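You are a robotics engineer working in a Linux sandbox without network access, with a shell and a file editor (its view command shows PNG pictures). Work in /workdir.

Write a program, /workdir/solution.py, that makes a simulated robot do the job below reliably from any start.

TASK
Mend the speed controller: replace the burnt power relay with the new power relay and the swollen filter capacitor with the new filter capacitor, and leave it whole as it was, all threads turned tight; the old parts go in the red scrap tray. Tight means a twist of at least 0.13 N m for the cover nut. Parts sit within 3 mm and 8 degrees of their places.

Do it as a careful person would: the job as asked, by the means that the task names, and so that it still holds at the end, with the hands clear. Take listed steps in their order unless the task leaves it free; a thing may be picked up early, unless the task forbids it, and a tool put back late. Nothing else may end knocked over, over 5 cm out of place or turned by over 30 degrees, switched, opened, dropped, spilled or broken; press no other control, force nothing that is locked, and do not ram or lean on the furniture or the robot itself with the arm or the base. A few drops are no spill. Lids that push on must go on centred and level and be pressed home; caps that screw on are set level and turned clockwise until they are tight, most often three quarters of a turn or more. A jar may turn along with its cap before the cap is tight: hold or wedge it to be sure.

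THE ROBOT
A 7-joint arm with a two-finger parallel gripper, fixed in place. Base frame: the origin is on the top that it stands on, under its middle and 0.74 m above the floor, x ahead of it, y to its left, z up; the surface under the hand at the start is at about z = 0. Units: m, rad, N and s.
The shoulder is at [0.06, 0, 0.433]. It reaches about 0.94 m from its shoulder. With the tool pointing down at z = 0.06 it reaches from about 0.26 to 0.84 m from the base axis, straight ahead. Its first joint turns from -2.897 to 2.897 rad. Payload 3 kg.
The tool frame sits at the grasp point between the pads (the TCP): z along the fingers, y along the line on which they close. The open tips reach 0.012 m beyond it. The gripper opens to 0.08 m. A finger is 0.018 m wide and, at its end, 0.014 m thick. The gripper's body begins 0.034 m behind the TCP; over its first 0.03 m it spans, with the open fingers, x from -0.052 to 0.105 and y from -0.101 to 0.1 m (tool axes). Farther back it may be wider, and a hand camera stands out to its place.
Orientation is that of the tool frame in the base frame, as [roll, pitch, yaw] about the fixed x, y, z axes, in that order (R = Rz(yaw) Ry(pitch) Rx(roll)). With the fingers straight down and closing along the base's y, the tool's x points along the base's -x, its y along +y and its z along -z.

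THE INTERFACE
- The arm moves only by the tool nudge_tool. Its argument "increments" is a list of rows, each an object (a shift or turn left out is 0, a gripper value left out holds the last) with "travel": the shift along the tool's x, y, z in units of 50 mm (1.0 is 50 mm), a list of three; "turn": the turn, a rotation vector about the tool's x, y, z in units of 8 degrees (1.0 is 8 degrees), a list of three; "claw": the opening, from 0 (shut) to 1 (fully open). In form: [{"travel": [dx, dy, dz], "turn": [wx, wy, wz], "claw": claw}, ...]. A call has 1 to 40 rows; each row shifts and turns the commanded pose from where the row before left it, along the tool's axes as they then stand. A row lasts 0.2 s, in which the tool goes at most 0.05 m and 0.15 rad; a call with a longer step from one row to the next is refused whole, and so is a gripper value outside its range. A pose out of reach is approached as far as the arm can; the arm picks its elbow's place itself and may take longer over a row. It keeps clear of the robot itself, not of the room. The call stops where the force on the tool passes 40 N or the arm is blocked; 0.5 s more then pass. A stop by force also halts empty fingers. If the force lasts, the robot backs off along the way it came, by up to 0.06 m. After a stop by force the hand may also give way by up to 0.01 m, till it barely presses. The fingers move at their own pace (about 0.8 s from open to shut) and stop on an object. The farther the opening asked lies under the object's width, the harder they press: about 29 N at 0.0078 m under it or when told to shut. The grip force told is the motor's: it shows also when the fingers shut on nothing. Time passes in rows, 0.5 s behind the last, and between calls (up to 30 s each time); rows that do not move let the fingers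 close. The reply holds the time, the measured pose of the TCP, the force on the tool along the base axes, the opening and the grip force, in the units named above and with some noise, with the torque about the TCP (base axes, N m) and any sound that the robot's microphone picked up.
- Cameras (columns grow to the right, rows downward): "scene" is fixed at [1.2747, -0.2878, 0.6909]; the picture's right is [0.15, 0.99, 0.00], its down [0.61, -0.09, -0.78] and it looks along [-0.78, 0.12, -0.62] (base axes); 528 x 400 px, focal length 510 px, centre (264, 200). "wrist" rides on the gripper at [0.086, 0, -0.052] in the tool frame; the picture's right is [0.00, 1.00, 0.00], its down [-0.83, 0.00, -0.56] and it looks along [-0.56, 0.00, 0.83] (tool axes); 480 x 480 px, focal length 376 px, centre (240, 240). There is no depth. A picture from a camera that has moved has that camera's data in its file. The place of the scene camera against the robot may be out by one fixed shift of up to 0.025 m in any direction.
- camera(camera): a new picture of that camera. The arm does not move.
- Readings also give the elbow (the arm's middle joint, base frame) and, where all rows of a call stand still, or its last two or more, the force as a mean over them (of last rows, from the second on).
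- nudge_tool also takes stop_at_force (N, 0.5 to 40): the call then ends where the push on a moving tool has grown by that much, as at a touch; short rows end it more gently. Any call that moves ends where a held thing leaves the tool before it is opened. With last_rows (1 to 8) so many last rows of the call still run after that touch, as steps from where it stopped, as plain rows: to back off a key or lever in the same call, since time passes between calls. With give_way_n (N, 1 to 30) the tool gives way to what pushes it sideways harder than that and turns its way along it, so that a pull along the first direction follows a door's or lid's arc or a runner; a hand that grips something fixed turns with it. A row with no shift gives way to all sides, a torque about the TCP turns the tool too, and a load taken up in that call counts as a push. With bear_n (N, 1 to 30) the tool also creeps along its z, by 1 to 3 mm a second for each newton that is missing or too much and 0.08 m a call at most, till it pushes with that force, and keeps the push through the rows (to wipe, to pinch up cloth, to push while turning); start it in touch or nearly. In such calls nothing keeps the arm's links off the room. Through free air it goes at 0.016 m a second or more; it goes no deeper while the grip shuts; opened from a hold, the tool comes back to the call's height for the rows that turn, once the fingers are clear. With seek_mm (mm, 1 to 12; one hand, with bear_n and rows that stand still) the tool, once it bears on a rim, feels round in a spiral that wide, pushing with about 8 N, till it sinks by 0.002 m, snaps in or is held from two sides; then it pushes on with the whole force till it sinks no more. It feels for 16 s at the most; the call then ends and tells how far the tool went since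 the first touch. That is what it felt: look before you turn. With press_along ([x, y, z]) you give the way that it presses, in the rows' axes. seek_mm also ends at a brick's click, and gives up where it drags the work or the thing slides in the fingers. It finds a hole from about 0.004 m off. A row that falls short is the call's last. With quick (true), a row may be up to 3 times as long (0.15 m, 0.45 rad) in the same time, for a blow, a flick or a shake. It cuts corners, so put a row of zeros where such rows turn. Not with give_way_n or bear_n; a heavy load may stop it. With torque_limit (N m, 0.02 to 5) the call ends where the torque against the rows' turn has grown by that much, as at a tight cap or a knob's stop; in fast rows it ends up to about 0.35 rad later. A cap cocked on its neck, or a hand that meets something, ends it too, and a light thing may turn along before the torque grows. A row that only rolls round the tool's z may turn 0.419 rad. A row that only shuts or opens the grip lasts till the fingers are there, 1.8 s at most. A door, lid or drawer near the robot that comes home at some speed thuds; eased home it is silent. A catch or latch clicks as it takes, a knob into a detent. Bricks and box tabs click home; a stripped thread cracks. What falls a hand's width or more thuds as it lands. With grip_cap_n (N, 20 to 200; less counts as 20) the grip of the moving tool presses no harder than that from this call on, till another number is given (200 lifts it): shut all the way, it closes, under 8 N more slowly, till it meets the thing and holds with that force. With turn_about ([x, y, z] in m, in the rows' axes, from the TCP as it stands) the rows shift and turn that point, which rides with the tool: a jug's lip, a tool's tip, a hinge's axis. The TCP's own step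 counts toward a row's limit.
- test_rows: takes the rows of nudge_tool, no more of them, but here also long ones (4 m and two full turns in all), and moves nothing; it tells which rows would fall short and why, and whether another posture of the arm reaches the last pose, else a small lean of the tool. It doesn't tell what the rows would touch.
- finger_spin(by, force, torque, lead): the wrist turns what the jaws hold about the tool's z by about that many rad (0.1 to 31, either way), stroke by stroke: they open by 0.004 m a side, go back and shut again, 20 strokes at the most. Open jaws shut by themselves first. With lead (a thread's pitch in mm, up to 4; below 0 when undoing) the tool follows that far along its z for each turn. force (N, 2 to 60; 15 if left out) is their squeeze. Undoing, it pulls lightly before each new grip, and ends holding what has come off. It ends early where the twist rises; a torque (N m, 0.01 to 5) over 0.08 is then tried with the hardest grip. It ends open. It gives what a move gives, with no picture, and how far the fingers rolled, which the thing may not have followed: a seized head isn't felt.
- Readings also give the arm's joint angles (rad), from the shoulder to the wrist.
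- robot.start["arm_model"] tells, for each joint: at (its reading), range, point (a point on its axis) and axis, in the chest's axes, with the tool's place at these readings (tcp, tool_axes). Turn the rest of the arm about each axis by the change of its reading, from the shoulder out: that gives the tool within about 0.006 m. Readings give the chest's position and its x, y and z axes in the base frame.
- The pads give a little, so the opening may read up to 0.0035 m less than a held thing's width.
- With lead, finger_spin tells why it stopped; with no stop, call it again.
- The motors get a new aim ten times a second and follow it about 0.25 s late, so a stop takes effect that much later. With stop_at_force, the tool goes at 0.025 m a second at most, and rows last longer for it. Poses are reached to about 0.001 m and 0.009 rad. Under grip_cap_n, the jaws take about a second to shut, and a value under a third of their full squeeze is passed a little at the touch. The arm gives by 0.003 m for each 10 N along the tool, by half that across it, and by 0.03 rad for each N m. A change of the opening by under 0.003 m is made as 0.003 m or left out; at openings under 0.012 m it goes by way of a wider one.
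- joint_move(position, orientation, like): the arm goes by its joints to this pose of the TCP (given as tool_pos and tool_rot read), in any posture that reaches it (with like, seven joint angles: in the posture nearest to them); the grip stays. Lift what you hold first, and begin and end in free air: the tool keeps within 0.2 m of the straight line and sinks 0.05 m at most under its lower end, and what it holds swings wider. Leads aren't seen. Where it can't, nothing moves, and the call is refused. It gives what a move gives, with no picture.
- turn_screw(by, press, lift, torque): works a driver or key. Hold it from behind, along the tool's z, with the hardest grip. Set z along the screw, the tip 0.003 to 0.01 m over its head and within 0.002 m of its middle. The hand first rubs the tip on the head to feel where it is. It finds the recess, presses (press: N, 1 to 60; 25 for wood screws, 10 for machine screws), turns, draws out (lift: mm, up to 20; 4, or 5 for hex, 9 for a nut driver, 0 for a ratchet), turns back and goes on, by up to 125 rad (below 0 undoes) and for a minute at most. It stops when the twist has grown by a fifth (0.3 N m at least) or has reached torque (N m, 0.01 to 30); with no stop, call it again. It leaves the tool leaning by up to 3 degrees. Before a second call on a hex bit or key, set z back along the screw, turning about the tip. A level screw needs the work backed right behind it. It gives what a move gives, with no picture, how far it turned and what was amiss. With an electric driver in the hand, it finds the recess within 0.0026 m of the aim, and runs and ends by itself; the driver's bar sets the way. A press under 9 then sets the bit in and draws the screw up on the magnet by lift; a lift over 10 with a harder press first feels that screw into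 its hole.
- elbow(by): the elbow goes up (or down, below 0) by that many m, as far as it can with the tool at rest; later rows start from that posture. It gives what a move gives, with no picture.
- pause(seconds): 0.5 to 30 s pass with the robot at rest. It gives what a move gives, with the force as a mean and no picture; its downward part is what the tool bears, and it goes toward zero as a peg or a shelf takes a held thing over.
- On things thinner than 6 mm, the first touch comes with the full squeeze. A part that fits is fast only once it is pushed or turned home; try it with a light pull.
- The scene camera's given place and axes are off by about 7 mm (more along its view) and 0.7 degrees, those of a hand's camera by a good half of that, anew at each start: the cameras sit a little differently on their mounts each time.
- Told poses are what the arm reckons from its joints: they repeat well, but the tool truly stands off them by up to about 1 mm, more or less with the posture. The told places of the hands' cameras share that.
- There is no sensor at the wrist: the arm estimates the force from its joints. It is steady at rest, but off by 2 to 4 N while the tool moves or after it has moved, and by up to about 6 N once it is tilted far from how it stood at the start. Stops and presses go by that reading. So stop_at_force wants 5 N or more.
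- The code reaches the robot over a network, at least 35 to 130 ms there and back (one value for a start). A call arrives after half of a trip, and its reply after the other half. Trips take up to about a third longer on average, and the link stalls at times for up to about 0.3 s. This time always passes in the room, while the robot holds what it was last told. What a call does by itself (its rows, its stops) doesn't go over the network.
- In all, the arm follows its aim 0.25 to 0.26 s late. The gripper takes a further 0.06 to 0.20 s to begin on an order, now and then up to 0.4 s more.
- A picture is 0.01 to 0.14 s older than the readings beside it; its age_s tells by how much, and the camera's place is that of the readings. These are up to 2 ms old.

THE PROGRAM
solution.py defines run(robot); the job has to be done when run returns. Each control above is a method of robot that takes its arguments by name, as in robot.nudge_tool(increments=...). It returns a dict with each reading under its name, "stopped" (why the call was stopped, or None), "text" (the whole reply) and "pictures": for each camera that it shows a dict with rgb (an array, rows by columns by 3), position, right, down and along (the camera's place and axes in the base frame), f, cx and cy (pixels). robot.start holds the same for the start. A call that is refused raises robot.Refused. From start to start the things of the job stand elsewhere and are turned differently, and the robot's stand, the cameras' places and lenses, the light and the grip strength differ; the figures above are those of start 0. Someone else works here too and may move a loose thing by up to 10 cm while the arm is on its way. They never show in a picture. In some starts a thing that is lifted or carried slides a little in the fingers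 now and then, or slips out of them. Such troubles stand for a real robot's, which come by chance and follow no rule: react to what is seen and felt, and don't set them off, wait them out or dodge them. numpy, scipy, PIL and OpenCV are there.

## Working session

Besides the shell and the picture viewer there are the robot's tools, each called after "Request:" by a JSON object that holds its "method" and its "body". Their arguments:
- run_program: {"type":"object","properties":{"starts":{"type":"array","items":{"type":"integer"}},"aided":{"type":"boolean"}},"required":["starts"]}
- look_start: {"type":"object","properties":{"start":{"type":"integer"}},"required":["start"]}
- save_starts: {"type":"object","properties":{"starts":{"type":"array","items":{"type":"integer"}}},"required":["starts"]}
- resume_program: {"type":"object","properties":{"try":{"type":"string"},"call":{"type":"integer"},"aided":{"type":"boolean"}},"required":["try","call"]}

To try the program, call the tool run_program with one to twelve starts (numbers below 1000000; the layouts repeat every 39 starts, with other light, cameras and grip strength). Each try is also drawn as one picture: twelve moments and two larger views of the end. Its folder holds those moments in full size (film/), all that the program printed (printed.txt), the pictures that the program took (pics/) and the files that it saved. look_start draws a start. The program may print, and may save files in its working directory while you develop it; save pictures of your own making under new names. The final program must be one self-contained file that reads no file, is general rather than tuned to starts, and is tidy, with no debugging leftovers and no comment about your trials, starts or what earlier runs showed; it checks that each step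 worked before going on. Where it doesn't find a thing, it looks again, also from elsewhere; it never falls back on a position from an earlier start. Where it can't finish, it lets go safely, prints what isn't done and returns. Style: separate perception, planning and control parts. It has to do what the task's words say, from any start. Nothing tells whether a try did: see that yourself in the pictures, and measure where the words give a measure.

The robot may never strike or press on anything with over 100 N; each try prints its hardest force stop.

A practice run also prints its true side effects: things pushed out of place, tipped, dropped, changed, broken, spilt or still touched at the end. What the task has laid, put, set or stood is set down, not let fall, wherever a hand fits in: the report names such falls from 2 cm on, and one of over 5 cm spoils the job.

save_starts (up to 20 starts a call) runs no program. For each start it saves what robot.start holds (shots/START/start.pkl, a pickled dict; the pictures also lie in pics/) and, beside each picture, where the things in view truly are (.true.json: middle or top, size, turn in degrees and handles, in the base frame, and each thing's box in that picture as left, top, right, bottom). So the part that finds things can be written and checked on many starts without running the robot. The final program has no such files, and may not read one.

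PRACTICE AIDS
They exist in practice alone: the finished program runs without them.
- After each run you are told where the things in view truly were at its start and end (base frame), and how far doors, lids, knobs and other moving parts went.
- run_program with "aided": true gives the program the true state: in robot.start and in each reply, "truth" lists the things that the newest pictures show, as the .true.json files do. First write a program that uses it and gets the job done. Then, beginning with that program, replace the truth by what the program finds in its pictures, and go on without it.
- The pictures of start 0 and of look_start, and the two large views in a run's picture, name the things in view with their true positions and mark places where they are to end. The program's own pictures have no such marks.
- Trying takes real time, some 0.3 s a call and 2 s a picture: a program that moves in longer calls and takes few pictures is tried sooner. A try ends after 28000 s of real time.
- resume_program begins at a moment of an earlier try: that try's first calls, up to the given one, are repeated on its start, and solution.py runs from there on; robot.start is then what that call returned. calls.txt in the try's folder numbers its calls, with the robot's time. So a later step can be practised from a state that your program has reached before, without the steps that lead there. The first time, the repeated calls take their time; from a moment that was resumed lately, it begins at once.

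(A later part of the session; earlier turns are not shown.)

```bash
cd /workdir; cat src/30_kin.py src/32_plan.py
```

```text
# ------------------------------------------------------------------------------------------------
# Planning
# ------------------------------------------------------------------------------------------------

class Kinematics:
    """The arm's joints, for many postures at once."""

    LIMIT_MARGIN = 0.08
    STRAIGHTEST_ELBOW = 0.72

    def __init__(self, start):
        model = start["arm_model"]
        chest = frame(start["chest position"], np.array(start["chest axes"]).T)
        self.rest = np.array(model["at"])
        self.low, self.high = np.array(model["range"]).T + np.array([[1], [-1]]) * self.LIMIT_MARGIN
        self.low[3] = self.STRAIGHTEST_ELBOW
        self.points = carry(chest, model["point"])
        self.axes = unit(np.array(model["axis"]) @ chest[:3, :3].T)
        self.tool = chest @ frame(model["tcp"], turn(turn_vector(np.array(model["tool_axes"]).T)))
        self.cross = np.array([np.cross(np.eye(3), axis) for axis in self.axes])

    def forward(self, postures):
        """The tool poses, and a point on each joint's axis and its direction."""
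        count = len(postures)
        change = (postures - self.rest)[:, :, None, None]
        turns = np.eye(3) + np.sin(change) * self.cross + (1 - np.cos(change)) * (self.cross @ self.cross)
        rotation, offset = np.tile(np.eye(3), (count, 1, 1)), np.zeros((count, 3))
        points, axes = np.zeros((2, count, 7, 3))
        for joint in range(7):
            points[:, joint] = rotation @ self.points[joint] + offset
            axes[:, joint] = rotation @ self.axes[joint]
            rotation = rotation @ turns[:, joint]
            offset = points[:, joint] - rotation @ self.points[joint]
        poses = np.tile(np.eye(4), (count, 1, 1))
        poses[:, :3, :3] = rotation @ self.tool[:3, :3]
        poses[:, :3, 3] = rotation @ self.tool[:3, 3] + offset
        return poses, points, axes

    def solve(self, poses, seed=None):
        """Postures with the elbow up for these tool poses, and whether each one gets there."""
        poses = np.asarray(poses)
        postures = self._guess(poses) if seed is None else np.broadcast_to(seed, (len(poses), 7))
        for sweep in range(36):
            postures = np.clip(postures, self.low, self.high)
            reached, points, axes = self.forward(postures)
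            twist = Rotation.from_matrix(poses[:, :3, :3] @ reached[:, :3, :3].transpose(0, 2, 1))
            error = np.hstack([poses[:, :3, 3] - reached[:, :3, 3], 0.3 * twist.as_rotvec()])
            lever = np.cross(axes, reached[:, None, :3, 3] - points)
            transposed = np.concatenate([lever, 0.3 * axes], axis=2)
            jacobian = transposed.transpose(0, 2, 1)
            wish = np.maximum(0, self.low + 0.25 - postures) - np.maximum(0, postures - self.high + 0.25)
            wish[:, 3] = 0
            wish[:, 2] -= 0.4 * postures[:, 2]
            wish *= sweep < 26
            left = error[:, :, None] - jacobian @ wish[:, :, None]
            step = wish + (transposed @ np.linalg.solve(jacobian @ transposed + 1e-4 * np.eye(6), left))[..., 0]
            postures = postures + step / np.maximum(1, np.abs(step).max(axis=1, keepdims=True) / 0.4)
        postures = np.clip(postures, self.low, self.high)
        return postures, (np.linalg.norm(error, axis=1) < 4e-4) & (np.abs(postures[:, 2]) < 0.8)

    def _guess(self, poses):
        bearing = np.arctan2(poses[:, 1, 3], poses[:, 0, 3] - self.points[0, 0])
        heading = np.arctan2(-poses[:, 0, 1], poses[:, 1, 1])
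        middle = (self.low[6] + self.high[6]) / 2
        postures = np.tile([0, 0.7, 0, 1.8, 0, 0.7, 0], (len(poses), 1))
        postures[:, 0] = bearing
        postures[:, 6] = (bearing - heading - middle + np.pi) % (2 * np.pi) - np.pi + middle
        return postures

    def strain(self, postures):
        """How awkward the postures are: 0 well inside all limits, about 1 at one or with the wrist straight."""
        room = np.c_[np.minimum(postures - self.low, self.high - postures), np.abs(postures[:, 5])]
        return (np.maximum(0, 1 - room / 0.35) ** 2).sum(axis=1) + 0.3 * np.abs(postures[:, 2])


def skin(near, far, spacing):
    """Points on the walls and ends of a prism between two four-cornered faces."""
    near, far = np.array(near, float), np.array(far, float)
    counts = [2 + int(np.linalg.norm(edge) / spacing) for edge in
              (near[1] - near[0], near[3] - near[0], far[0] - near[0])]
    a, b, c = (part.reshape(-1, 1) for part in np.meshgrid(*(np.linspace(0, 1, n) for n in counts)))
    ends = [(1 - b) * ((1 - a) * face[0] + a * face[1]) + b * ((1 - a) * face[3] + a * face[2])
            for face in (near, far)]
    return ((1 - c) * ends[0] + c * ends[1])[((a % 1 == 0) | (b % 1 == 0) | (c % 1 == 0))[:, 0]]


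def slab(z, x_range, y_range):
    (x0, x1), (y0, y1) = x_range, y_range
    return [(x0, y0, z), (x1, y0, z), (x1, y1, z), (x0, y1, z)]


CAMERA_CORNERS = [(0.094, -0.049), (0.106, -0.067), (0.087, -0.081), (0.074, -0.062)]
HAND_BODY = np.vstack([
    skin(slab(-0.034, (-0.02, 0.02), (-0.1, 0.1)), slab(-0.06, (-0.025, 0.025), (-0.101, 0.101)), 0.009),
    skin(slab(-0.075, (-0.028, 0.028), (-0.1, 0.1)), slab(-0.105, (-0.032, 0.032), (-0.1, 0.1)), 0.02),
    skin(slab(-0.044, (-0.052, -0.029), (-0.016, 0.016)), slab(-0.08, (-0.052, -0.029), (-0.016, 0.016)), 0.01),
    skin([(x, -0.013, z) for x, z in CAMERA_CORNERS], [(x, 0.013, z) for x, z in CAMERA_CORNERS], 0.009),
    skin(slab(-0.07, (0.07, 0.08), (-0.008, 0.008)), slab(-0.095, (0.03, 0.04), (-0.008, 0.008)), 0.012),
    skin(slab(-0.12, (-0.04, 0.04), (-0.09, 0.04)), slab(-0.17, (-0.04, 0.04), (-0.09, 0.04)), 0.025),
])


def finger_points(opening):
    """Points on both fingers in the tool frame."""
    inner = opening / 2
    finger = skin(slab(0.012, (-0.009, 0.009), (inner, inner + 0.014)),
                  slab(-0.034, (-0.011, 0.011), (inner, inner + 0.026)), 0.008)
    return np.vstack([finger, finger * [1, -1, 1]])


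def nearest(points, blocks, sight=0.03):
    """For each set of points, the least distance to any block, up to the range of sight."""
    least = np.full(points.shape[:-1], sight)
    for block in blocks:
        low = points[..., 2] < block.top + sight
        least[low] = np.minimum(least[low], block.distance(points[low]))
    return least.min(axis=-1)


def carry_each(poses, points):
    return points @ poses[:, :3, :3].transpose(0, 2, 1) + poses[:, None, :3, 3]


class Planner:
    """Chooses poses of the hand that the arm reaches and that keep clear of all things."""

    def __init__(self, kinematics, world):
        self.kinematics, self.world = kinematics, world

    def arm_room(self, postures, blocks):
        """The clearance of the wrist and the forearm, taken as a chain of balls."""
        poses, joints, _ = self.kinematics.forward(postures)
        flange = poses[:, :3, 3] - 0.21 * poses[:, :3, 2]
        balls = [(flange, 0.065), (flange - 0.045 * poses[:, :3, 2], 0.055), (joints[:, 4], 0.075)]
        balls += [(joints[:, 4] + share * (joints[:, 3] - joints[:, 4]), 0.11) for share in (0.2, 0.45)]
        return np.min([nearest(middle[:, None], blocks, radius + 0.03) - radius for middle, radius in balls], axis=0)

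    def room(self, poses, postures, opening, but=()):
        """The clearance of the hand and the arm in each pose.

        The finger tips may come close to the ground; they only have to stay above it.
        """
        ground, blocks = self.world.ground(), self.world.obstacles(but)
        fingers = carry_each(poses, finger_points(opening))
        return np.min([nearest(carry_each(poses, HAND_BODY), ground + blocks),
                       nearest(fingers, blocks) + 0.002,
                       np.where(nearest(fingers, ground) > 0.001, 0.03, -1),
                       self.arm_room(postures, ground + blocks)], axis=0)

    def rate(self, poses, opening, but=(), least=0.004, hover=0.0):
        """A cost for each pose, endless where the hand cannot be, and the postures."""
        poses = np.asarray(poses)
        postures, good = self.kinematics.solve(poses)
        if hover and good.any():
            above = poses[good]
            above[:, 2, 3] += hover
            good[good] = self.kinematics.solve(above, postures[good])[1]
        cost = np.full(len(poses), np.inf)
        if good.any():
            room = self.room(poses[good], postures[good], opening, but)
            tight = np.maximum(0, 1 - (room - least) / 0.016) ** 2
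            cost[good] = np.where(room >= least, 2 * tight + self.kinematics.strain(postures[good]), np.inf)
        return cost, postures

    def viewpoint(self, target, distance, posture, mount, tilts, unlike=(), along=(0, 0, -1)):
        """A pose of the hand from which its camera sees the target well, or None.

        The target shows a little above the middle of the picture. Directions of view near
        `along` are preferred, and those near the ones in `unlike` are avoided.
        """
        sight = unit(mount[:3, 2] - 0.1 * mount[:3, 1])
        poses, costs = [], []
        for heading, tilt, reach in itertools.product(np.arange(0, 360, 20), tilts, (1, 1.25, 1.6)):
            axes = hand_axes(heading * DEG, tilt * DEG)
            way = axes @ sight
            poses.append(frame(target - reach * distance * way - axes @ mount[:3, 3], axes))
            alike = sum(max(0, 1 - np.arccos(min(1, way @ other)) / (40 * DEG)) for other in unlike)
            costs.append(3 * (reach - 1) + 8 * alike + 3 * (1 - way @ along))
        poses = np.array(poses)
        cost, postures = self.rate(poses, 0.08, least=0.02)
        cost += costs + 0.4 * np.abs(postures - posture).max(axis=1)
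        around = target + 0.012 * np.array([X, -X, Y, -Y])
        blocks = [block for block in self.world.obstacles() if block.distance(target) > 0.012]
        for index in np.nonzero(np.isfinite(cost))[0]:
            eye = carry(poses[index], mount[:3, 3])
            cost[index] += 5 * np.any([block.hides(eye, around) for block in blocks], axis=0).mean()
        return poses[np.argmin(cost)] if np.isfinite(cost.min()) else None

    def views_from_above(self, height, x=0.0):
        """Upright poses over the controller that differ by quarter turns of the last joint alone."""
        place = carry(self.world.bench, (x, 0, height))
        bearing = np.arctan2(place[1], place[0] - self.kinematics.points[1, 0])
        poses = [frame(place, hand_axes(bearing - roll)) for roll in (-3.1, -1.55, 0, 1.55)]
        return [pose for pose, cost in zip(poses, self.rate(poses, 0.08)[0]) if np.isfinite(cost)]

    def sweep(self, start, end):
        """The postures through which the joints run from start to end."""
        return np.linspace(start, end, 6 + int(np.abs(end - start).max() / 0.05))

    def sweep_room(self, start, end, opening):
        """The clearance of the hand and its load all along a run of the joints."""
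        postures = self.sweep(start, end)
        poses = self.kinematics.forward(postures)[0]
        room = self.room(poses, postures, opening)
        load = self.world.held()
        if load:
            x, y, z = load.kind.half
            points = carry(load.in_hand, skin(slab(-z, (-x, x), (-y, y)), slab(z, (-x, x), (-y, y)), 0.01))
            room = np.minimum(room, nearest(carry_each(poses, points), self.world.ground() + self.world.obstacles()))
        return room

    def chains(self, start, end):
        """Ways between two stations, each a pose and a posture: straight, then by ever higher ones."""
        yield [start, end]
        lower = min(start[0][2, 3], end[0][2, 3])
        halfway = (start[1] + end[1]) / 2
        middle = self.kinematics.forward(halfway[None])[0][0]
        upright = frame(middle[:3, 3], least_turn(middle[:3, 2], -Z) @ middle[:3, :3])
        raised = [[], [], []]
        for height in lower + np.array([0.025, 0.05, 0.075, 0.1, 0.14, 0.19, 0.25, 0.32]):
            poses = [shifted(pose, (height - pose[2, 3]) * Z) for pose in (start[0], upright, end[0])]
            postures, good = self.kinematics.solve(poses, [start[1], halfway, end[1]])
            good &= height > np.array([start[0][2, 3], 0, end[0][2, 3]]) + 0.005
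            raised = [[(poses[index], postures[index])] if good[index] else raised[index] for index in range(3)]
            yield [start, *raised[0], *raised[2], end]
            if height > lower + 0.06:
                yield [start, *raised[0], *raised[1], *raised[2], end]

    def route(self, posture, goal, opening):
        """The stations by which the joints take the hand to the goal, as low as is safe."""
        (end,), (good,) = self.kinematics.solve([goal])
        if not good:
            raise Setback("a pose is out of reach")
        best, chosen = -np.inf, None
        for chain in self.chains((self.kinematics.forward(posture[None])[0][0], posture), (goal, end)):
            rooms = [self.sweep_room(a[1], b[1], opening) for a, b in zip(chain, chain[1:])]
            wanted = np.full(len(rooms), 0.012)
            wanted[0] = min(wanted[0], rooms[0][0] - 0.002)
            wanted[-1] = min(wanted[-1], rooms[-1][-1] - 0.002)
            least = np.array([room.min() for room in rooms])
            if (least >= wanted).all():
                return chain[1:]
            if (least >= np.minimum(wanted, 0.003)).all() and (least - wanted).min() > best:
                best, chosen = (least - wanted).min(), chain[1:]
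        if chosen is None:
            raise Setback("there is no free way for the arm")
        return chosen
```

```bash
cd /workdir; cat src/34_grasp.py src/40_arm.py
```

```text
PAD = 0.0065  # how far beyond the TCP the used part of the pads has its middle
HOVER = 0.06
GRIP_PLAYS, RELEASE_PLAY = (0.016, 0.01), 0.008
SMALL_TILTS, ALL_TILTS = (0, -8, 8, -16, -24), (0, -6, 6, -12, 12, -18, 18, -24, 24, -32, 32, 40, 48)
QUARTER_TURN_TILTS = (-36, -30, -24, 44, 50, 56)


def tip_drop(axes, up=Z):
    """How far the finger tips reach below the middle of the pads."""
    return (0.012 - PAD) * abs(up @ axes[:, 2]) + 0.009 * abs(up @ axes[:, 0])


def hand_on(point, axes):
    """The tool pose with the middle of the pads at that point."""
    return frame(point - PAD * axes[:, 2], axes)


def closing_ways(kind, pose):
    """The directions near the level along which the jaws can close on a thing, with its width."""
    axes = pose[:3, :3].T
    if kind is COVER:
        ways = [(axes[1], 2 * FAN_HALF)]
    elif not kind.is_round:
        ways = list(zip(axes, 2 * kind.half))
    elif abs(pose[2, 2]) > 0.7:
        ways = [(turn(step * 20 * DEG * axes[2]) @ axes[0], 2 * kind.half[0]) for step in range(9)]
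    else:
        ways = [(unit(np.cross(axes[2], Z)), 2 * kind.half[0]), (axes[2], 2 * kind.half[2])]
    return [(sign * way, width) for way, width in ways for sign in (1, -1) if abs(way[2]) < 0.72]


class Grasp:
    """A way to hold a thing, and its own direction that is to point up when it is let go.

    The jaws may come down askew; they then turn the thing straight as they close.
    """

    def __init__(self, in_hand, width, up, cost=0.0, askew=0.0, span=None):
        self.in_hand, self.width, self.up, self.cost = in_hand, width, up, cost
        self.askew, self.span = askew, span or width
        self.opening = None

    def tool(self, pose):
        """The tool pose for a pose of the held thing."""
        return pose @ inverse(self.in_hand)

    def straightened(self, pose):
        return nudged(pose, np.r_[0, 0, 0, self.askew * Z])

    def approach(self, pose):
        """The tool pose at which the jaws close on the thing where it lies."""
        return self.tool(self.straightened(pose))


def grasps_on(kind, pose, tilts, quarter_turn=False, askews=(0,), raises=(0,)):
    """Grasps on a thing at that pose: to carry it as it lies, or to turn its top a quarter turn upward."""
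    up = pose[:3, :3] @ kind.up(pose)
    if kind.is_round and abs(pose[2, 2]) > 0.7:
        askews = (0,)
    grasps, lean_cost = [], 0 if quarter_turn else 1 / 3 if kind is COVER else 1 / 12
    for (closing, width), tilt in itertools.product(closing_ways(kind, pose), tilts):
        down = unit(closing * (up @ closing) - up)
        axes = np.c_[np.cross(closing, down), closing, down] @ turn(tilt * DEG * Y)
        ups = [up]
        if quarter_turn:
            ups.append(unit(down * (axes[:, 2] @ down) - axes[:, 2]))
            if (ups[1] - up) @ pose[:3, 2] < 0.5:
                continue
        point = pose[:3, 3].copy()
        for way in ups:
            half = kind.extent(pose, way)
            wanted = half + FAN_HEIGHT / 2 if kind is COVER else 0.0 if quarter_turn else half - 0.011
            point += max(wanted, tip_drop(axes, way) + 0.0022 - half) * way
        for askew, extra in itertools.product(askews, raises):
            if extra == 0 or (point - pose[:3, 3]) @ up + extra - tip_drop(axes, up) < kind.extent(pose, up) - 0.009:
                cost = lean_cost * abs(tilt) + abs(askew) / 12 + extra / 0.004
                span = 2 * kind.extent(pose, turn(askew * DEG * Z) @ closing) if askew else width
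                grasps.append(Grasp(inverse(hand_on(point + extra * up, axes)) @ pose, width,
                                    ups[-1] @ pose[:3, :3], cost, askew * DEG, span))
    return grasps


class Strokes:
    """How the hand turns a nut: to and fro about the upright between two headings, at one tilt."""

    def __init__(self, tilt, low, high):
        self.tilt, self.low, self.high = tilt, low, high
        self.span = high - low

    def pose(self, nut_place, heading):
        axes = hand_axes(heading, self.tilt)
        return hand_on(nut_place + (tip_drop(axes) - 0.0042) * Z, axes)

    def arc(self, pose, nut_place, angle):
        """The poses by which the hand turns from a pose about the nut's axis; above 0 undoes."""
        count = 1 + int(abs(angle) / (0.12 if self.tilt else 0.3))
        return [level(nut_place, part) @ frame(-nut_place) @ pose for part in np.linspace(0, angle, count + 1)[1:]]


class TaskPlanner(Planner):
    """Chooses how to take a thing and where to put it.

    A goal is a pose of the thing together with a cost.
    """

    def rank(self, thing, grasps):
        """The grasps that the hand can make, cheapest first; each is given its opening and its whole cost."""
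        ranked = []
        for span in {round(grasp.span, 3) for grasp in grasps}:
            group = [grasp for grasp in grasps if round(grasp.span, 3) == span]
            tools = [grasp.approach(thing.pose) for grasp in group]
            costs = np.array([self.rate(tools, span + play, [thing], 0.003, HOVER)[0] + 0.6 * index
                              for index, play in enumerate(GRIP_PLAYS)])
            for grasp, options in zip(group, costs.T):
                grasp.opening, grasp.cost = span + GRIP_PLAYS[np.argmin(options)], grasp.cost + options.min()
            ranked += [grasp for grasp in group if np.isfinite(grasp.cost)]
        return sorted(ranked, key=lambda grasp: grasp.cost)

    def best_goal(self, thing, grasp, goals):
        """The cost and the pose of the best goal to which the grasp can bring the thing."""
        if not goals:
            return np.inf, None
        poses, extras = zip(*goals)
        costs = self.rate([grasp.tool(pose) for pose in poses], grasp.width + RELEASE_PLAY, [thing], 0.002, HOVER)[0]
        best = np.argmin(costs + extras)
        return costs[best] + extras[best], poses[best]

    def choose(self, thing, grasps, goals_for):
        """The grasp with which the thing is best taken and brought to a goal, or None."""
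        best, chosen = np.inf, None
        for tried, grasp in enumerate(self.rank(thing, grasps)):
            if grasp.cost >= best or (chosen and tried >= 6):
                break
            cost = grasp.cost + self.best_goal(thing, grasp, goals_for(grasp))[0]
            if cost < best:
                best, chosen = cost, grasp
        return chosen

    def footing(self, outlines):
        """For sets of points round a footprint, the height of the floor; NaN unless it is flat and bare."""
        floor = self.world.ground_height(outlines)
        bare = (self.world.chart.read(self.world.bare_table, outlines) > 0.5).mean(axis=1) > 0.9
        return np.where((floor > 0).all(axis=1) | ((floor == 0).all(axis=1) & bare), floor[:, 0], np.nan)

    def crowding(self, thing, footprints, wanted):
        """A cost for how near other things stand to each footprint.

        The wanted distances are those to low things, to tall things and to the parts still to be fetched.
        """
        world = self.world
        blocks = world.obstacles([thing])
        awaited = [block for part in (world.new_relay, world.new_capacitor)
                   if part in world.loose() and part is not thing and part.pose is not None for block in part.blocks()]
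        cost = 0
        for group, distance in zip((blocks, [block for block in blocks if block.top > 0.045], awaited), wanted):
            room = nearest(footprints + 0.015 * Z, group, distance)
            cost += np.where(room > 0.012, 3 * (1 - room / distance) ** 2, np.inf)
        return cost

    def bench_places(self, thing, step):
        """Places on a grid over the bench, with a cost for the way there and for an awkward reach."""
        places = bench_chart(self.world.bench, step).points.reshape(-1, 3)
        reach = np.hypot(places[:, 0] - self.kinematics.points[1, 0], places[:, 1])
        cost = 3 * np.linalg.norm(places - thing.place, axis=1) + 15 * np.maximum(0, np.abs(reach - 0.54) - 0.14)
        return places[reach < 0.86], cost[reach < 0.86]

    def spots(self, thing, count=8):
        """Free places for a small thing, well apart from each other, each with a cost."""
        places, cost = self.bench_places(thing, 0.02)
        outlines, footprints = (places[:, None] + np.c_[circle(radius, 12), np.zeros(12)] for radius in (0.03, 0.018))
        floor = self.footing(outlines)
        cost += np.where(np.isnan(floor), np.inf, floor == 0) + self.crowding(thing, footprints, (0.05, 0.1, 0.1))
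        spots = []
        while len(spots) < count and np.isfinite(cost.min()):
            best = np.argmin(cost)
            spots.append((places[best] + floor[best] * Z, cost[best]))
            cost[np.linalg.norm(places - places[best], axis=1) < 0.05] = np.inf
        return spots

    def tray_spots(self, thing):
        """Free places on the floor of the tray, each with a cost."""
        tray = self.world.tray
        others = self.world.obstacles(but=[thing, tray])
        spots = []
        for x, y in itertools.product((-0.03, 0.03, 0), (0, -0.014, 0.014)):
            place = carry(tray.pose, (x, y, TRAY_WALL - TRAY.half[2]))
            room = nearest((place + 0.01 * Z)[None], others, 0.04)
            if room > 0.023:
                spots.append((place, 50 * (0.04 - room) + 30 * abs(y) + (x == 0)))
        return spots

    def cover_goals(self, cover):
        """Free places where the cover stands flat on the jig or on the table."""
        places, way = self.bench_places(cover, 0.01)
        x, y = np.meshgrid(np.linspace(-1, 1, 9), np.linspace(-1, 1, 7))
        grid = np.c_[x.ravel(), y.ravel(), np.zeros(x.size)]
        goals = []
        for yaw in yaw_of(self.world.bench) + np.array([0, 90, 20, 70, -20, -70]) * DEG:
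            outline, footprint = (carry(level((0, 0, 0), yaw), grid * (COVER.half + margin)) for margin in (0.006, 0))
            floor = self.footing(places[:, None] + outline)
            flat = np.nonzero(~np.isnan(floor))[0]
            cost = way[flat] + self.crowding(cover, places[flat, None] + footprint, (0.03, 0.04, 0.12))
            for rank in range(0, min(np.isfinite(cost).sum(), 120), 6):
                best = np.argsort(cost)[rank]
                middle = places[flat[best]] + (floor[flat[best]] + COVER_HALF_HEIGHT) * Z
                goals += [(level(middle, yaw + flip), cost[best]) for flip in (0, np.pi)]
        return goals

    @staticmethod
    def goals_on(spots, kind, grasp, headings=12):
        """Goals on the spots, with the grasp's direction up, or not quite if the hand would lean far."""
        back = -grasp.in_hand[2, :3]
        lean = np.arccos(np.clip(back @ grasp.up, -1, 1))
        goals = []
        for short in (0, 7 * DEG, 13 * DEG) if lean > 30 * DEG else (0,):
            up = turn(short * unit(np.cross(grasp.up, back) + 1e-12)) @ grasp.up
            tipped = frame(rotation=least_turn(up, Z) if up[2] > -0.9 else least_turn(-up, Z) @ turn(np.pi * X))
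            for (place, cost), yaw in itertools.product(spots, np.arange(headings) * 2 * np.pi / headings):
                goals.append((level(place + kind.extent(tipped) * Z, yaw) @ tipped, cost + short / (9 * DEG)))
        return goals

    def goals_for_turning(self, thing):
        """Goals from which a thing that is not upright can then be given a quarter turn."""
        kind = thing.kind
        flat = kind.resting(frame(rotation=thing.pose[:3, :3]), 0.0)
        goals = [(level(place, yaw) @ flat, cost) for place, cost in self.spots(thing, 10)
                 for yaw in np.arange(0, 360, 24) * DEG]
        grasps = grasps_on(kind, flat, (-33, 50), quarter_turn=True)[:4]
        if not goals:
            return []
        following = np.min([self.rate([grasp.tool(pose) for pose, _ in goals], grasp.width + 0.03, [thing], 0.003)[0]
                            for grasp in grasps], axis=0)
        return [(pose, cost + min(more, 20)) for (pose, cost), more in zip(goals, following)]

    def strokes(self, nut, place):
        """The strokes, as upright and as long as may be, that turn a nut at that place."""
        step = 0.1
        bearing = np.arctan2(place[1], place[0] - self.kinematics.points[1, 0])
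        headings = bearing + np.arange(-22, 23) * step
        best, chosen = -np.inf, None
        for tilt in np.array([0, -8, -14, -20, -26]) * DEG:
            poses = [Strokes(tilt, 0, 0).pose(place, heading) for heading in headings]
            cost, postures = self.rate(poses, 0.034, [nut, self.world.cover], 0.001, HOVER)
            good = np.isfinite(cost) & (postures[:, 3] > self.kinematics.low[3] + 0.05)
            good[1:] &= np.abs(np.diff(postures[:, 6])) < 1
            for first, last in itertools.combinations(range(len(headings)), 2):
                if 10 <= last - first <= 36 and good[first:last + 1].all():
                    worth = (last - first) * step + 6 * tilt - 0.001 * abs(headings[first] + headings[last] - 2 * bearing)
                    if worth > best:
                        best, chosen = worth, Strokes(tilt, headings[first], headings[last])
        if chosen is None:
            raise Setback(f"the hand cannot turn the {nut.name}")
        return chosen

    def side_view(self, hover, point, opening):
        """A second pose from which to see a point: the first turned about it, or else raised."""
        turned = [level(point, angle) @ frame(-point) @ hover for angle in (1.5, -1.5, 0.9, -0.9)]
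        poses = turned + [shifted(hover, 0.05 * Z)]
        cost, postures = self.rate(poses + [hover], opening, least=0.01)
        cost = cost[:-1] + [0, 0, 1, 1, 4] + 9 * (np.abs(postures[:-1] - postures[-1]).max(axis=1) > 2)
        return poses[np.argmin(cost)] if np.isfinite(cost.min()) else hover


# ------------------------------------------------------------------------------------------------
# Control
# ------------------------------------------------------------------------------------------------

class Arm:
    """Sends the moves, and keeps the latest readings and the commanded pose (the aim)."""

    FULL_OPENING = 0.08

    def __init__(self, robot):
        self.robot = robot
        self.sounds = ""
        self.note(robot.start)
        self.aim = self.pose

    def note(self, reply):
        self.pose = frame(reply["tool_pos"], Rotation.from_euler("xyz", reply["tool_rot"]).as_matrix())
        self.posture = np.array(reply["joint angles"])
        self.opening = reply["opening"]
        self.force = np.array(reply.get("mean force", reply["wrist_force"]))
        self.twist = reply["ft_torque"][2]
        self.sounds += str(reply.get("heard", ""))
        self.stopped = reply["stopped"]

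    def call(self, control, **arguments):
        try:
            self.note(getattr(self.robot, control)(**arguments))
        except self.robot.Refused as refusal:
            raise Setback(f"a move was refused ({refusal})")

    def follow(self, path, claw=None, rest=0, **options):
        """Set the jaws, run through the poses and rest for some rows; tell whether nothing stopped the hand."""
        poses = [self.aim, *path]
        steps = [inverse(start) @ end for start, end in zip(poses, poses[1:])]
        rows = [{"travel": (step[:3, 3] / 0.05).round(7).tolist(),
                 "turn": (turn_vector(step[:3, :3]) / (8 * DEG)).round(7).tolist()} for step in steps] + [{}] * rest
        if claw is not None:
            rows.insert(0, {"claw": min(1.0, claw / self.FULL_OPENING)})
        for first in range(0, len(rows), 40):
            self.call("nudge_tool", increments=rows[first:first + 40], **options)
            if self.stopped:
                way = unit(poses[-1][:3, 3] - poses[0][:3, 3] + 1e-12)
                on_line = shifted(poses[-1], way * (way @ (self.pose[:3, 3] - poses[-1][:3, 3])))
                self.aim = on_line if "line" in self.stopped else self.pose
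                return False
        self.aim = poses[-1]
        return True

    @staticmethod
    def line(start, goal, speed):
        """The poses, one for each row, on the straight way to a goal."""
        distance, angle = gap(start, goal)
        count = 1 + int(max(distance / (0.2 * speed), angle / 0.12))
        whole = np.r_[goal[:3, 3] - start[:3, 3], turn_vector(goal[:3, :3] @ start[:3, :3].T)]
        return [nudged(start, share * whole) for share in np.linspace(0, 1, count + 1)[1:]]

    def glide(self, goal, speed=0.1, **options):
        return self.follow(self.line(self.aim, goal, speed), **options)

    def trust_readings(self, share):
        """In free air, put part of what the hand is off its aim down to the reckoning of the aim."""
        off = np.r_[self.pose[:3, 3] - self.aim[:3, 3], turn_vector(self.pose[:3, :3] @ self.aim[:3, :3].T)]
        self.aim = nudged(self.aim, share * off)

    def swing(self, path, posture):
        """Go to the path's end by the joints, or along it by rows if that is refused; tell whether it got there."""
        goal = path[-1]
        try:
            self.call("joint_move", position=goal[:3, 3].tolist(), like=posture.tolist(),
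                      orientation=Rotation.from_matrix(goal[:3, :3]).as_euler("xyz").tolist())
            self.aim = goal
        except Setback:
            self.follow([pose for start, end in zip([self.aim] + path, path) for pose in self.line(start, end, 0.15)])
        distance, angle = gap(self.pose, goal)
        if self.stopped or distance > 0.01 or angle > 0.1:
            self.aim = self.pose
            return False
        return True

    def claw(self, opening, **options):
        self.follow([], claw=opening, **options)

    def rest(self, rows=1):
        self.follow([], rest=rows)

    def picture(self, camera):
        return self.robot.camera(camera=camera)["pictures"][camera]


class Hand:
    """Moves the hand among the things, and knows whether it still holds its load."""

    def __init__(self, arm, planner, world):
        self.arm, self.planner, self.world = arm, planner, world
        self.grasp = None

    def check_load(self):
        load = self.world.held()
        if load and self.arm.opening < self.grasp.width - 0.007:
            load.pose = self.arm.pose @ load.in_hand
            load.lose()
            raise Setback(f"the {load.name} slipped out of the fingers")

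    def check_move(self, arrived):
        if not arrived and self.world.held():
            self.arm.rest(2)
        self.check_load()
        if not arrived:
            raise Setback("the hand did not get through")

    def travel(self, goal):
        """Go round or over all that is in the way."""
        for pose, posture in self.planner.route(self.arm.posture, goal, self.arm.opening):
            path = self.planner.kinematics.forward(self.planner.sweep(self.arm.posture, posture))[0]
            self.check_move(self.arm.swing([*path[2:-2:2], pose], posture))

    def move(self, goal, speed=0.1, **options):
        """Go straight through free air."""
        self.check_move(self.arm.glide(goal, speed, **options))

    def rise(self, height=HOVER, speed=0.06):
        self.move(shifted(self.arm.aim, height * Z), speed)

    def steady(self, goal):
        """Come to rest in free air, as exactly at the goal as the joints' friction allows."""
        self.move(goal, 0.05, rest=2)
        for _ in range(3):
            if np.linalg.norm((self.arm.pose - goal)[:2, 3]) < 0.0004:
                break
            self.arm.trust_readings(0.5)
            self.move(goal, rest=2)

    def lower(self, goal, beyond=0.0, force=6):
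        """Feel the way down to the goal, and up to so far beyond it; give the height that is left."""
        for target, speed in ((shifted(goal, 0.006 * Z), 0.025), (shifted(goal, -beyond * Z), 0.008)):
            stops = []
            while self.arm.aim[2, 3] > target[2, 3] and not self.arm.glide(target, speed, stop_at_force=force):
                self.check_load()
                stops.append(self.arm.pose[2, 3] - goal[2, 3])
                if stops[-1] < 0.0015 or (len(stops) > 1 and stops[-2] - stops[-1] < 0.001):
                    return stops[-1]
        self.check_load()
        return self.arm.pose[2, 3] - goal[2, 3]

    def grip(self, thing, grasp):
        self.arm.claw(0.0, rest=1, grip_cap_n=200)
        if abs(self.arm.opening + 0.001 - grasp.width) > 0.003:
            raise Setback(f"the jaws missed the {thing.name}")
        self.hold(thing, grasp, inverse(self.arm.pose) @ grasp.straightened(thing.pose))

    def hold(self, thing, grasp, in_hand):
        self.grasp, thing.fitted = grasp, False
        thing.in_hand = grasp.in_hand = in_hand

    def release(self):
        load = self.world.held()
        load.pose, load.in_hand = self.arm.pose @ load.in_hand, None
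        self.arm.claw(self.grasp.width + RELEASE_PLAY, rest=1)
```

```bash
cd /workdir; cat src/42_scout.py src/44_skills.py
```

```text
class Scout:
    """Takes the cameras to where they see what is needed, and keeps the world up to date."""

    SWEEP = (0.28, 0.04, -0.15)

    def __init__(self, hand, start):
        self.hand, self.arm, self.planner, self.world = hand, hand.arm, hand.planner, hand.world
        self.cast, self.correction = colour_cast([start["pictures"]["wrist"]]), np.eye(4)
        self.told_mount = inverse(self.arm.pose) @ View(start["pictures"]["wrist"], self.cast).told

    @property
    def mount(self):
        return self.told_mount @ self.correction

    def snap(self):
        """A picture of the hand camera, blind where the fingers and their load show."""
        self.arm.rest()
        self.hand.check_load()
        view = View(self.arm.picture("wrist"), self.cast, self.correction)
        for finger in np.split(finger_points(self.arm.opening), 2):
            view.shade(view.blind, carry(self.arm.pose, finger))
        load = self.world.held()
        if load:
            view.shade(view.blind, Block(self.arm.pose @ load.in_hand, -load.kind.half, load.kind.half).edge_points())
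        return view

    def look_from(self, poses):
        views = []
        for pose in poses:
            self.hand.travel(pose)
            views.append(self.snap())
        return views

    def look_at(self, target, distance, tilts, **wishes):
        """A list with a view of the target, or an empty one if the camera gets to no place for it."""
        pose = self.planner.viewpoint(target, distance, self.arm.posture, self.mount, tilts, **wishes)
        if pose is not None and self.arm.opening < 0.07 and not self.world.held():
            self.arm.claw(self.arm.FULL_OPENING)
        return self.look_from([] if pose is None else [pose])

    def overview(self, y=-0.03, distance=0.4, tilts=(17, 26, 34), **wishes):
        sweep = sorted(self.SWEEP, reverse=carry(inverse(self.world.bench), self.arm.pose[:3, 3])[0] > 0.06)
        return [view for x in sweep
                for view in self.look_at(carry(self.world.bench, (x, y, 0.01)), distance, tilts, **wishes)]

    def sight_controller(self):
        """The bench frame, roughly: from the scene camera, or else from the hand camera's look round."""
        picture = self.arm.picture("scene")
        yield from find_controller([View(picture, colour_cast([picture]))])
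        for bearing in (0, -0.6, 0.6, -1.1, 1.1):
            self.world.bench = None
            target = carry(level((0, 0, 0), bearing), (0.66, 0, 0.05))
            yield from find_controller(self.look_at(target, 0.5, (0, 17, 34)))

    def find_bench(self):
        """Find the closed controller, calibrate the hand camera on it and map the bench."""
        world = self.world
        self.correction = np.eye(4)
        self.hand.rise(max(0.0, 0.36 - self.arm.pose[2, 3]), 0.15)
        for rough in self.sight_controller():
            world.assume_closed(rough)
            overview = self.overview()
            cast = colour_cast([{"rgb": view.rgb * self.cast} for view in overview])
            for view in overview:
                view.rgb *= np.float32(self.cast / cast)
            self.cast = cast
            benches = [bench for view in overview[1::-1] for bench in find_controller([view])]
            if benches:
                break
        else:
            raise Setback("the controller is nowhere to be seen")
        world.assume_closed(benches[0])
        world.leaflet = map_table(overview, world.bench)[2]
        views = self.look_from(self.planner.views_from_above(0.17) + self.planner.views_from_above(0.21, 0.06)[-1:])
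        correction, bench, matched = calibrate(views, world.bench)
        if matched < 0.7:
            raise Setback("the controller does not look as it should")
        self.correction = correction
        for view in overview:
            view.pose = view.told @ correction
        world.assume_closed(bench)
        world.chart, world.bare_table, world.leaflet = map_table(overview, bench)
        self.take_stock(overview)

    def take_stock(self, views):
        """Strike off the loose things that have left their places, and search for all that are lost.

        What lay in the tray is first looked for where the tray would have taken it.
        """
        world, tray = self.world, self.world.tray
        if tray.pose is not None and has_gone(tray, views, world):
            moved = look_for(tray, views, world)
            for thing in world.loose():
                if moved is not None and thing is not tray and world.in_tray(thing.pose):
                    ways = [moved @ level((0, 0, 0), yaw) @ inverse(tray.pose) for yaw in (0, np.pi)]
                    thing.pose = max(ways, key=np.trace) @ thing.pose
            tray.pose = moved
        for thing in world.loose():
            if thing.pose is not None and has_gone(thing, views, world):
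                thing.lose()
        for thing in world.loose():
            if thing.pose is None:
                thing.find(look_for(thing, views, world))

    def survey(self):
        """Look over the bench, and again from other sides as long as something is missing."""
        ahead, left = self.world.bench[:3, 0], self.world.bench[:3, 1]
        sides = [dict(), dict(y=0.03, distance=0.3, tilts=(0, 17), along=left),
                 dict(y=-0.12, distance=0.3, tilts=(0, 17), along=-ahead), dict(tilts=(-10, 0), along=ahead)]
        for side in sides:
            self.take_stock(self.overview(**side))
            if all(thing.pose is not None for thing in self.world.loose()):
                return

    def require(self, thing):
        if thing.pose is None:
            self.survey()
        if thing.pose is None:
            raise Setback(f"the {thing.name} is nowhere to be seen")

    def inspect(self, thing):
        """Measure a loose thing from close by, from above and from both ends; give the views."""
        self.require(thing)
        distance = 0.3 if thing.kind in (COVER, TRAY) else 0.19
        views = self.look_at(thing.place, distance, (17, 34))
        for sign in (1, -1):
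            thing.find(look_for(thing, views, self.world, thing.place))
            axis = thing.pose[:3, 2] if abs(thing.pose[2, 2]) < 0.7 else self.world.bench[:3, 0]
            ways = [unit(thing.place - view.eye) for view in views]
            axis = axis * np.sign(axis @ thing.place if sign > 0 or not ways else -axis @ ways[-1])
            views += self.look_at(thing.place, distance, (-15, 0), unlike=ways, along=axis)
        seen = look_for(thing, views, self.world, thing.place)
        thing.find(seen)
        if seen is None or has_gone(thing, views[-1:], self.world):
            thing.lose()
            raise Setback(f"the {thing.name} is not where it was")
        return views

    def recheck(self, thing):
        """From where the hand hovers, make sure of a thing's place and correct it."""
        study = Study([self.snap()], thing.kind, thing.place, self.world.obstacles(but=[thing]))
        pose = study.fit(thing.pose, ON_THE_LEVEL)
        distance, angle = gap(pose, thing.pose)
        if (study.matched(pose) < 0.45 and study.likeness(pose)[0] < 0.7) or distance > 0.008 or angle > 0.25:
            if not thing.fitted:
                thing.lose()
            raise Setback(f"the {thing.name} is not where it was")
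        thing.pose = pose

    def measure_load(self):
        """Measure how the held thing lies in the fingers; tell how well the picture matches."""
        load = self.world.held()
        view = self.snap()
        view.pose, view.blind = self.mount, 0 * view.blind
        if load.kind is COVER:
            for finger in np.split(finger_points(self.arm.opening), 2):
                view.shade(view.blind, finger)
        in_hand, matched = measure_in_jaws(view, load.kind, load.in_hand, -self.arm.pose[2, :3])
        self.hand.hold(load, self.hand.grasp, in_hand)
        return matched

    def measure_fixture(self, kind, pose, hovers, but=()):
        """The pose of something upright on the controller, as seen from poses close to those of the work."""
        blocks = [block for block in self.world.obstacles(but) if block.top > pose[2, 3] + 0.001]
        study = Study(self.look_from(hovers), kind, pose[:3, 3], blocks)
        found = study.fit(pose, UPRIGHT, (0.005, 0.003, 0.0015, 0.0008))
        return found if study.matched(found) > 0.45 else None


class Mechanic:
    """The skills of the repair. Each checks its own outcome and raises a Setback if it has failed."""

    MOST_TURNING, THREAD_TURNING = 60.0, 39.0
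    NUT_OPENING, NUT_SQUEEZE = 0.033, 28
    TIGHT_TWIST = 0.14

    def __init__(self, hand, scout):
        self.hand, self.scout = hand, scout
        self.arm, self.planner, self.world = hand.arm, hand.planner, hand.world

    # Taking and putting down

    def pick(self, thing, grasp):
        """Take a thing from above and lift it clear."""
        self.hand.travel(shifted(grasp.approach(thing.pose), HOVER * Z))
        self.arm.claw(grasp.opening)
        self.scout.recheck(thing)
        self.hand.move(shifted(grasp.approach(thing.pose), HOVER * Z))
        if self.hand.lower(grasp.approach(thing.pose)) > 0.003:
            raise Setback(f"something is in the way to the {thing.name}")
        height = STUD_TOP - 0.012 if thing.kind is COVER and self.world.on_controller(thing) else 0.035
        self.hand.grip(thing, grasp)
        self.hand.rise(height, 0.03)
        self.scout.measure_load()

    def goal_for_load(self, goals_for):
        load = self.world.held()
        cost, goal = self.planner.best_goal(load, self.hand.grasp, goals_for(self.hand.grasp))
        if not np.isfinite(cost):
            raise Setback(f"the hand gets to no place for the {load.name}")
        return goal

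    def put_down(self, goals_for):
        """Set the held thing down at the best of its goals."""
        world, load, grasp = self.world, self.world.held(), self.hand.grasp
        goal = self.goal_for_load(goals_for)
        self.hand.travel(shifted(grasp.tool(goal), 0.035 * Z))
        if world.in_tray(goal) and has_gone(world.tray, [self.scout.snap()], world):
            self.scout.survey()
            raise Setback("the scrap tray is not where it was")
        self.scout.measure_load()
        floor = goal[2, 3] - load.kind.extent(goal)
        hanging = self.arm.aim @ load.in_hand
        drop = hanging[2, 3] - load.kind.extent(hanging) - floor
        if self.hand.lower(shifted(self.arm.aim, -drop * Z), beyond=0.005) > 0.008:
            raise Setback(f"something is in the way under the {load.name}")
        self.hand.release()
        load.pose = load.kind.resting(load.pose, floor)
        self.hand.rise(0.045)

    def parking(self, thing):
        """A function that gives, for a grasp, the goals at which a thing may wait."""
        if thing.kind is COVER:
            goals = self.planner.cover_goals(thing)
            return lambda grasp: goals
        spots = self.planner.spots(thing)
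        return lambda grasp: self.planner.goals_on(spots, thing.kind, grasp)

    def transfer(self, thing, grasps, goals_for):
        """Take the thing and set it down at a goal; tell whether there was a way to."""
        grasp = self.planner.choose(thing, grasps, goals_for)
        if grasp:
            self.pick(thing, grasp)
            self.put_down(goals_for)
        return grasp is not None

    def bring(self, thing, goals_for):
        """Carry the thing, the way up it is, to one of the goals."""
        kind, pose = thing.kind, thing.pose
        if self.transfer(thing, grasps_on(kind, pose, SMALL_TILTS), goals_for):
            return
        awkward = grasps_on(kind, pose, ALL_TILTS, askews=(0, 14, -14, 28, -28), raises=(0, 0.004, 0.008))
        if thing.fitted or kind is COVER or not self.transfer(thing, awkward, goals_for):
            raise Setback(f"the hand finds no way to move the {thing.name}")

    def lay_better(self, thing):
        """Give a thing that is not upright a quarter turn, or else move it to where there is more room."""
        if thing.upright:
            self.bring(thing, self.parking(thing))
        elif not self.transfer(thing, grasps_on(thing.kind, thing.pose, QUARTER_TURN_TILTS, True), self.parking(thing)):
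            goals = self.planner.goals_for_turning(thing)
            self.bring(thing, lambda grasp: goals)

    def take_upright(self, thing, goals_for, tilts=SMALL_TILTS):
        """Take a loose thing so that it can be brought upright to a goal, standing it up first if need be."""
        for _ in range(6):
            views = self.scout.inspect(thing)
            if thing.upright:
                old = self.world.old_one.get(thing)
                if old and is_worn(thing, views):
                    thing.pose, old.pose = old.pose, thing.pose
                    raise Setback(f"what was taken for the {thing.name} is the {old.name}")
                if thing.kind is RELAY and lettering_side(thing, views) < 0:
                    thing.pose = thing.pose @ level((0, 0, 0), np.pi)
                grasp = self.planner.choose(thing, grasps_on(thing.kind, thing.pose, tilts), goals_for)
                if grasp:
                    return self.pick(thing, grasp)
            self.lay_better(thing)
        raise Setback(f"the {thing.name} could not be stood up")

    def let_go(self):
        """After a setback: draw the hand back and set down what it holds."""
        self.arm.rest(2)
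        self.hand.check_load()
        load = self.world.held()
        if not load:
            self.arm.claw(max(0.03, self.arm.opening + 0.006))
        self.hand.rise(np.clip(0.16 - self.arm.pose[2, 3], 0, 0.075))
        if load:
            self.scout.measure_load()
            self.put_down(self.parking(load))

    # The parts that plug in

    def plug_in(self, part, socket, place):
        """Fetch a new part and press it into its socket."""
        def seats(pose):
            yaws = np.arange(0, 360, 20) * DEG if part.kind.is_round else [0]
            return lambda grasp: [(pose @ level((0, 0, part.kind.half[2]), yaw), 0) for yaw in yaws]

        pose = self.world.bench @ frame((*place, BOARD_TOP))
        self.take_upright(part, seats(pose))
        grasp = self.hand.grasp
        seat = self.goal_for_load(seats(pose))
        hover = shifted(grasp.tool(seat), HOVER * Z)
        found = self.scout.measure_fixture(
            socket, pose, [self.planner.side_view(hover, seat[:3, 3], grasp.width), hover])
        if found is None:
            raise Setback(f"the socket for the {part.name} does not show")
        seat = found @ inverse(pose) @ seat
        if self.scout.measure_load() < 0.45 or not np.isfinite(self.planner.best_goal(part, grasp, [(seat, 0)])[0]):
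            raise Setback(f"the {part.name} has slid in the fingers")
        self.hand.move(shifted(grasp.tool(seat), HOVER * Z))
        self.arm.sounds = ""
        self.find_way_in(grasp.tool(seat), SOCKET_TOP - BOARD_TOP)
        self.hand.release()
        self.hand.rise(0.03)
        part.pose, part.fitted = seat, self.press_home(carry(seat, part.kind.half[2] * Z))
        self.hand.rise()
        if not part.fitted:
            raise Setback(f"the {part.name} did not click home")

    def press_home(self, top):
        """Press on a part's top with shut fingers, harder each time; tell whether it has clicked."""
        axes = self.arm.aim[:3, :3]
        lowest = (np.clip(-0.2 * axes[2, 0], -0.007, 0.007), 0, 0.012)
        touch = frame(top - axes @ lowest, axes)
        self.hand.move(shifted(touch, 0.008 * Z), claw=0.0)
        for force in (16, 26, 34):
            self.arm.glide(shifted(touch, -0.02 * Z), 0.008, stop_at_force=force)
            self.hand.move(shifted(touch, 0.004 * Z), 0.03)
            if "snap" in self.arm.sounds:
                return True
        return False

    def find_way_in(self, goal, depth):
        """Lower the load to a goal that lies so deep in its seat, trying round about if it meets the rim."""
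        offsets = np.vstack([(0, 0), circle(0.0011, 6), circle(0.0021, 10)])
        for offset in offsets:
            target = shifted(goal, (*offset, 0))
            above = shifted(target, (depth + 0.004) * Z)
            self.hand.lower(above)
            self.hand.steady(above)
            if self.hand.lower(shifted(self.arm.aim, -(depth + 0.004) * Z), beyond=0.002, force=8) < depth - 0.0028:
                return
        raise Setback(f"the {self.world.held().name} does not go in")

    # The cover

    def refit_cover(self):
        """Fetch the cover and lower it over the studs."""
        world, cover = self.world, self.world.cover
        board = self.scout.measure_fixture(
            BOARD, world.bench @ frame((0, 0, BOARD_TOP)), self.planner.views_from_above(0.17)[::2])
        if board is None:
            raise Setback("the board does not show")
        world.set_bench(level((*board[:2, 3], 0), yaw_of(board)))
        seat = world.bench @ frame((0, 0, COVER_SEAT))
        self.take_upright(cover, lambda grasp: [(seat, 0)])
        grasp = self.hand.grasp
        self.hand.travel(shifted(grasp.tool(seat), (STUD_TOP - 0.008) * Z))
        self.scout.measure_load()
        self.hand.move(shifted(grasp.tool(seat), (STUD_TOP - 0.008) * Z))
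        self.find_way_in(grasp.tool(seat), 0.014)
        if self.arm.pose[2, 3] - grasp.tool(seat)[2, 3] > 0.003:
            raise Setback("the cover does not go down")
        self.hand.release()
        cover.pose, cover.fitted = seat, True
        self.hand.rise()

    # The nuts

    def pull(self):
        """Pull lightly at a nut; tell whether it comes along."""
        start, before = self.arm.aim, self.arm.pose[2, 3]
        self.arm.glide(shifted(start, 0.0028 * Z), rest=1)
        free = self.arm.pose[2, 3] - before > 0.0016
        if free:
            free = self.arm.glide(shifted(start, 0.008 * Z), 0.008, stop_at_force=6)
        if not free:
            self.arm.glide(start)
        return free

    def stroke(self, strokes, place, start, angle):
        """Open the jaws round the nut, go to the start heading, grip and turn by the angle."""
        heading = np.arctan2(-self.arm.aim[0, 1], self.arm.aim[1, 1])
        back = (start - strokes.low) - ((heading - strokes.low + 1) % (2 * np.pi) - 1)
        done = self.arm.follow(strokes.arc(self.arm.aim, place, back), claw=self.NUT_OPENING)
        self.arm.trust_readings(0.5)
        pose = strokes.pose(place, start)
        done = done and self.arm.glide(pose)
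        done = done and self.arm.follow(strokes.arc(pose, place, angle), claw=0.0, grip_cap_n=self.NUT_SQUEEZE)
        if not done:
            raise Setback(f"the hand was stopped at the nut ({self.arm.stopped})")
        if abs(self.arm.opening - 0.021) > 0.003:
            raise Setback("the jaws missed the nut")

    def come_to_nut(self, nut, undoing):
        """Measure a nut on its stud and bring the open jaws round it; give the strokes for it."""
        strokes = self.planner.strokes(nut, nut.place)
        headings = (strokes.high, strokes.low) if undoing else (strokes.low, strokes.high)
        self.arm.claw(self.NUT_OPENING)
        found = self.scout.measure_fixture(
            NUT, nut.pose, [shifted(strokes.pose(nut.place, heading), HOVER * Z) for heading in headings], [nut])
        if found is None:
            nut.lose()
            raise Setback(f"the {nut.name} is not on its stud")
        nut.pose = found
        pose = strokes.pose(nut.place, headings[1])
        self.hand.move(shifted(pose, HOVER * Z))
        if self.hand.lower(pose) > 0.002:
            raise Setback(f"something is in the way to the {nut.name}")
        return strokes

    def unscrew(self, nut):
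        """Undo a nut and lift it off its stud."""
        strokes = self.come_to_nut(nut, undoing=True)
        for _ in range(int(self.MOST_TURNING / strokes.span) + 1):
            self.stroke(strokes, nut.place, strokes.low, strokes.span)
            in_hand = inverse(self.arm.pose) @ nut.pose
            nut.pose = shifted(nut.pose, THREAD_PITCH * strokes.span / (2 * np.pi) * Z)
            if nut.place[2] > NUT_SEAT + 0.003 and self.pull():
                self.hand.hold(nut, Grasp(in_hand, 2 * NUT.half[0], Z), in_hand)
                self.hand.rise(0.025)
                self.scout.measure_load()
                return
        raise Setback(f"the {nut.name} does not come off")

    def start_nut(self, nut, stud_x):
        """Fetch a nut, set it on its stud and turn it until the thread has caught; give the strokes."""
        tip = self.world.bench @ frame((stud_x, 0, STUD_TOP))
        strokes = self.planner.strokes(nut, tip[:3, 3])
        on_tip = (NUT_ON_TIP - STUD_TOP) * Z

        def seats(grasp):
            yaw = strokes.high - np.arctan2(-grasp.in_hand[1, 0], grasp.in_hand[1, 1])
            return [(level(tip[:3, 3] + on_tip, yaw), 0)]

        self.take_upright(nut, seats, [strokes.tilt / DEG])
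        grasp = self.hand.grasp
        seat = self.goal_for_load(seats)
        hover = shifted(grasp.tool(seat), HOVER * Z)
        found = self.scout.measure_fixture(STUD, tip, [strokes.arc(hover, tip[:3, 3], -strokes.span)[-1], hover])
        if found is None:
            raise Setback("a stud does not show")
        seat[:2, 3] = found[:2, 3]
        if self.scout.measure_load() < 0.45 or not np.isfinite(self.planner.best_goal(nut, grasp, [(seat, 0)])[0]):
            raise Setback(f"the {nut.name} has slid in the fingers")
        self.hand.move(shifted(grasp.tool(seat), HOVER * Z))
        self.hand.lower(shifted(grasp.tool(seat), 0.005 * Z))
        self.hand.steady(shifted(grasp.tool(seat), 0.005 * Z))
        if self.hand.lower(shifted(self.arm.aim, -0.005 * Z), beyond=0.003) > 0.003:
            raise Setback(f"the {nut.name} does not sit on its stud")
        pressed = shifted(self.arm.aim, (self.arm.pose[2, 3] - self.arm.aim[2, 3] - 0.001) * Z)
        self.arm.glide(pressed)
        self.arm.follow(strokes.arc(pressed, seat[:3, 3], -strokes.span))
        self.hand.check_load()
        nut.pose, nut.in_hand, nut.fitted = seat, None, True
        return strokes

    def mean_twist(self, strokes, place):
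        """The mean twist about the upright while the hand creeps clockwise."""
        readings = []
        for _ in range(16):
            self.arm.follow(strokes.arc(self.arm.aim, place, -0.02))
            readings.append(self.arm.twist)
        return np.mean(readings)

    def resisting_twist(self, strokes, place):
        """Turn half a stroke; give how much more twist the hand then feels on the nut than off it."""
        self.stroke(strokes, place, strokes.high, -strokes.span / 2)
        loaded = self.mean_twist(strokes, place)
        self.arm.claw(self.NUT_OPENING)
        self.arm.follow(strokes.arc(self.arm.aim, place, 0.45))
        self.arm.follow(strokes.arc(self.arm.aim, place, -0.13))
        return loaded - self.mean_twist(strokes, place)

    def tighten(self, nut, strokes):
        """Turn a nut down until the fingers slip on it, and make sure twice of the twist that it takes."""
        twists = []
        for turned in np.arange(strokes.span, self.MOST_TURNING, strokes.span):
            self.stroke(strokes, nut.place, strokes.high, -strokes.span)
            drop = min(THREAD_PITCH * strokes.span / (2 * np.pi), max(0.0, nut.place[2] - NUT_SEAT))
            nut.pose = shifted(nut.pose, -drop * Z)
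            if turned >= self.THREAD_TURNING:
                twists.append(self.resisting_twist(strokes, nut.place))
                if len(twists) > 1 and min(twists[-2:]) > self.TIGHT_TWIST:
                    self.hand.rise()
                    return
        raise Setback(f"the {nut.name} does not come tight")
```

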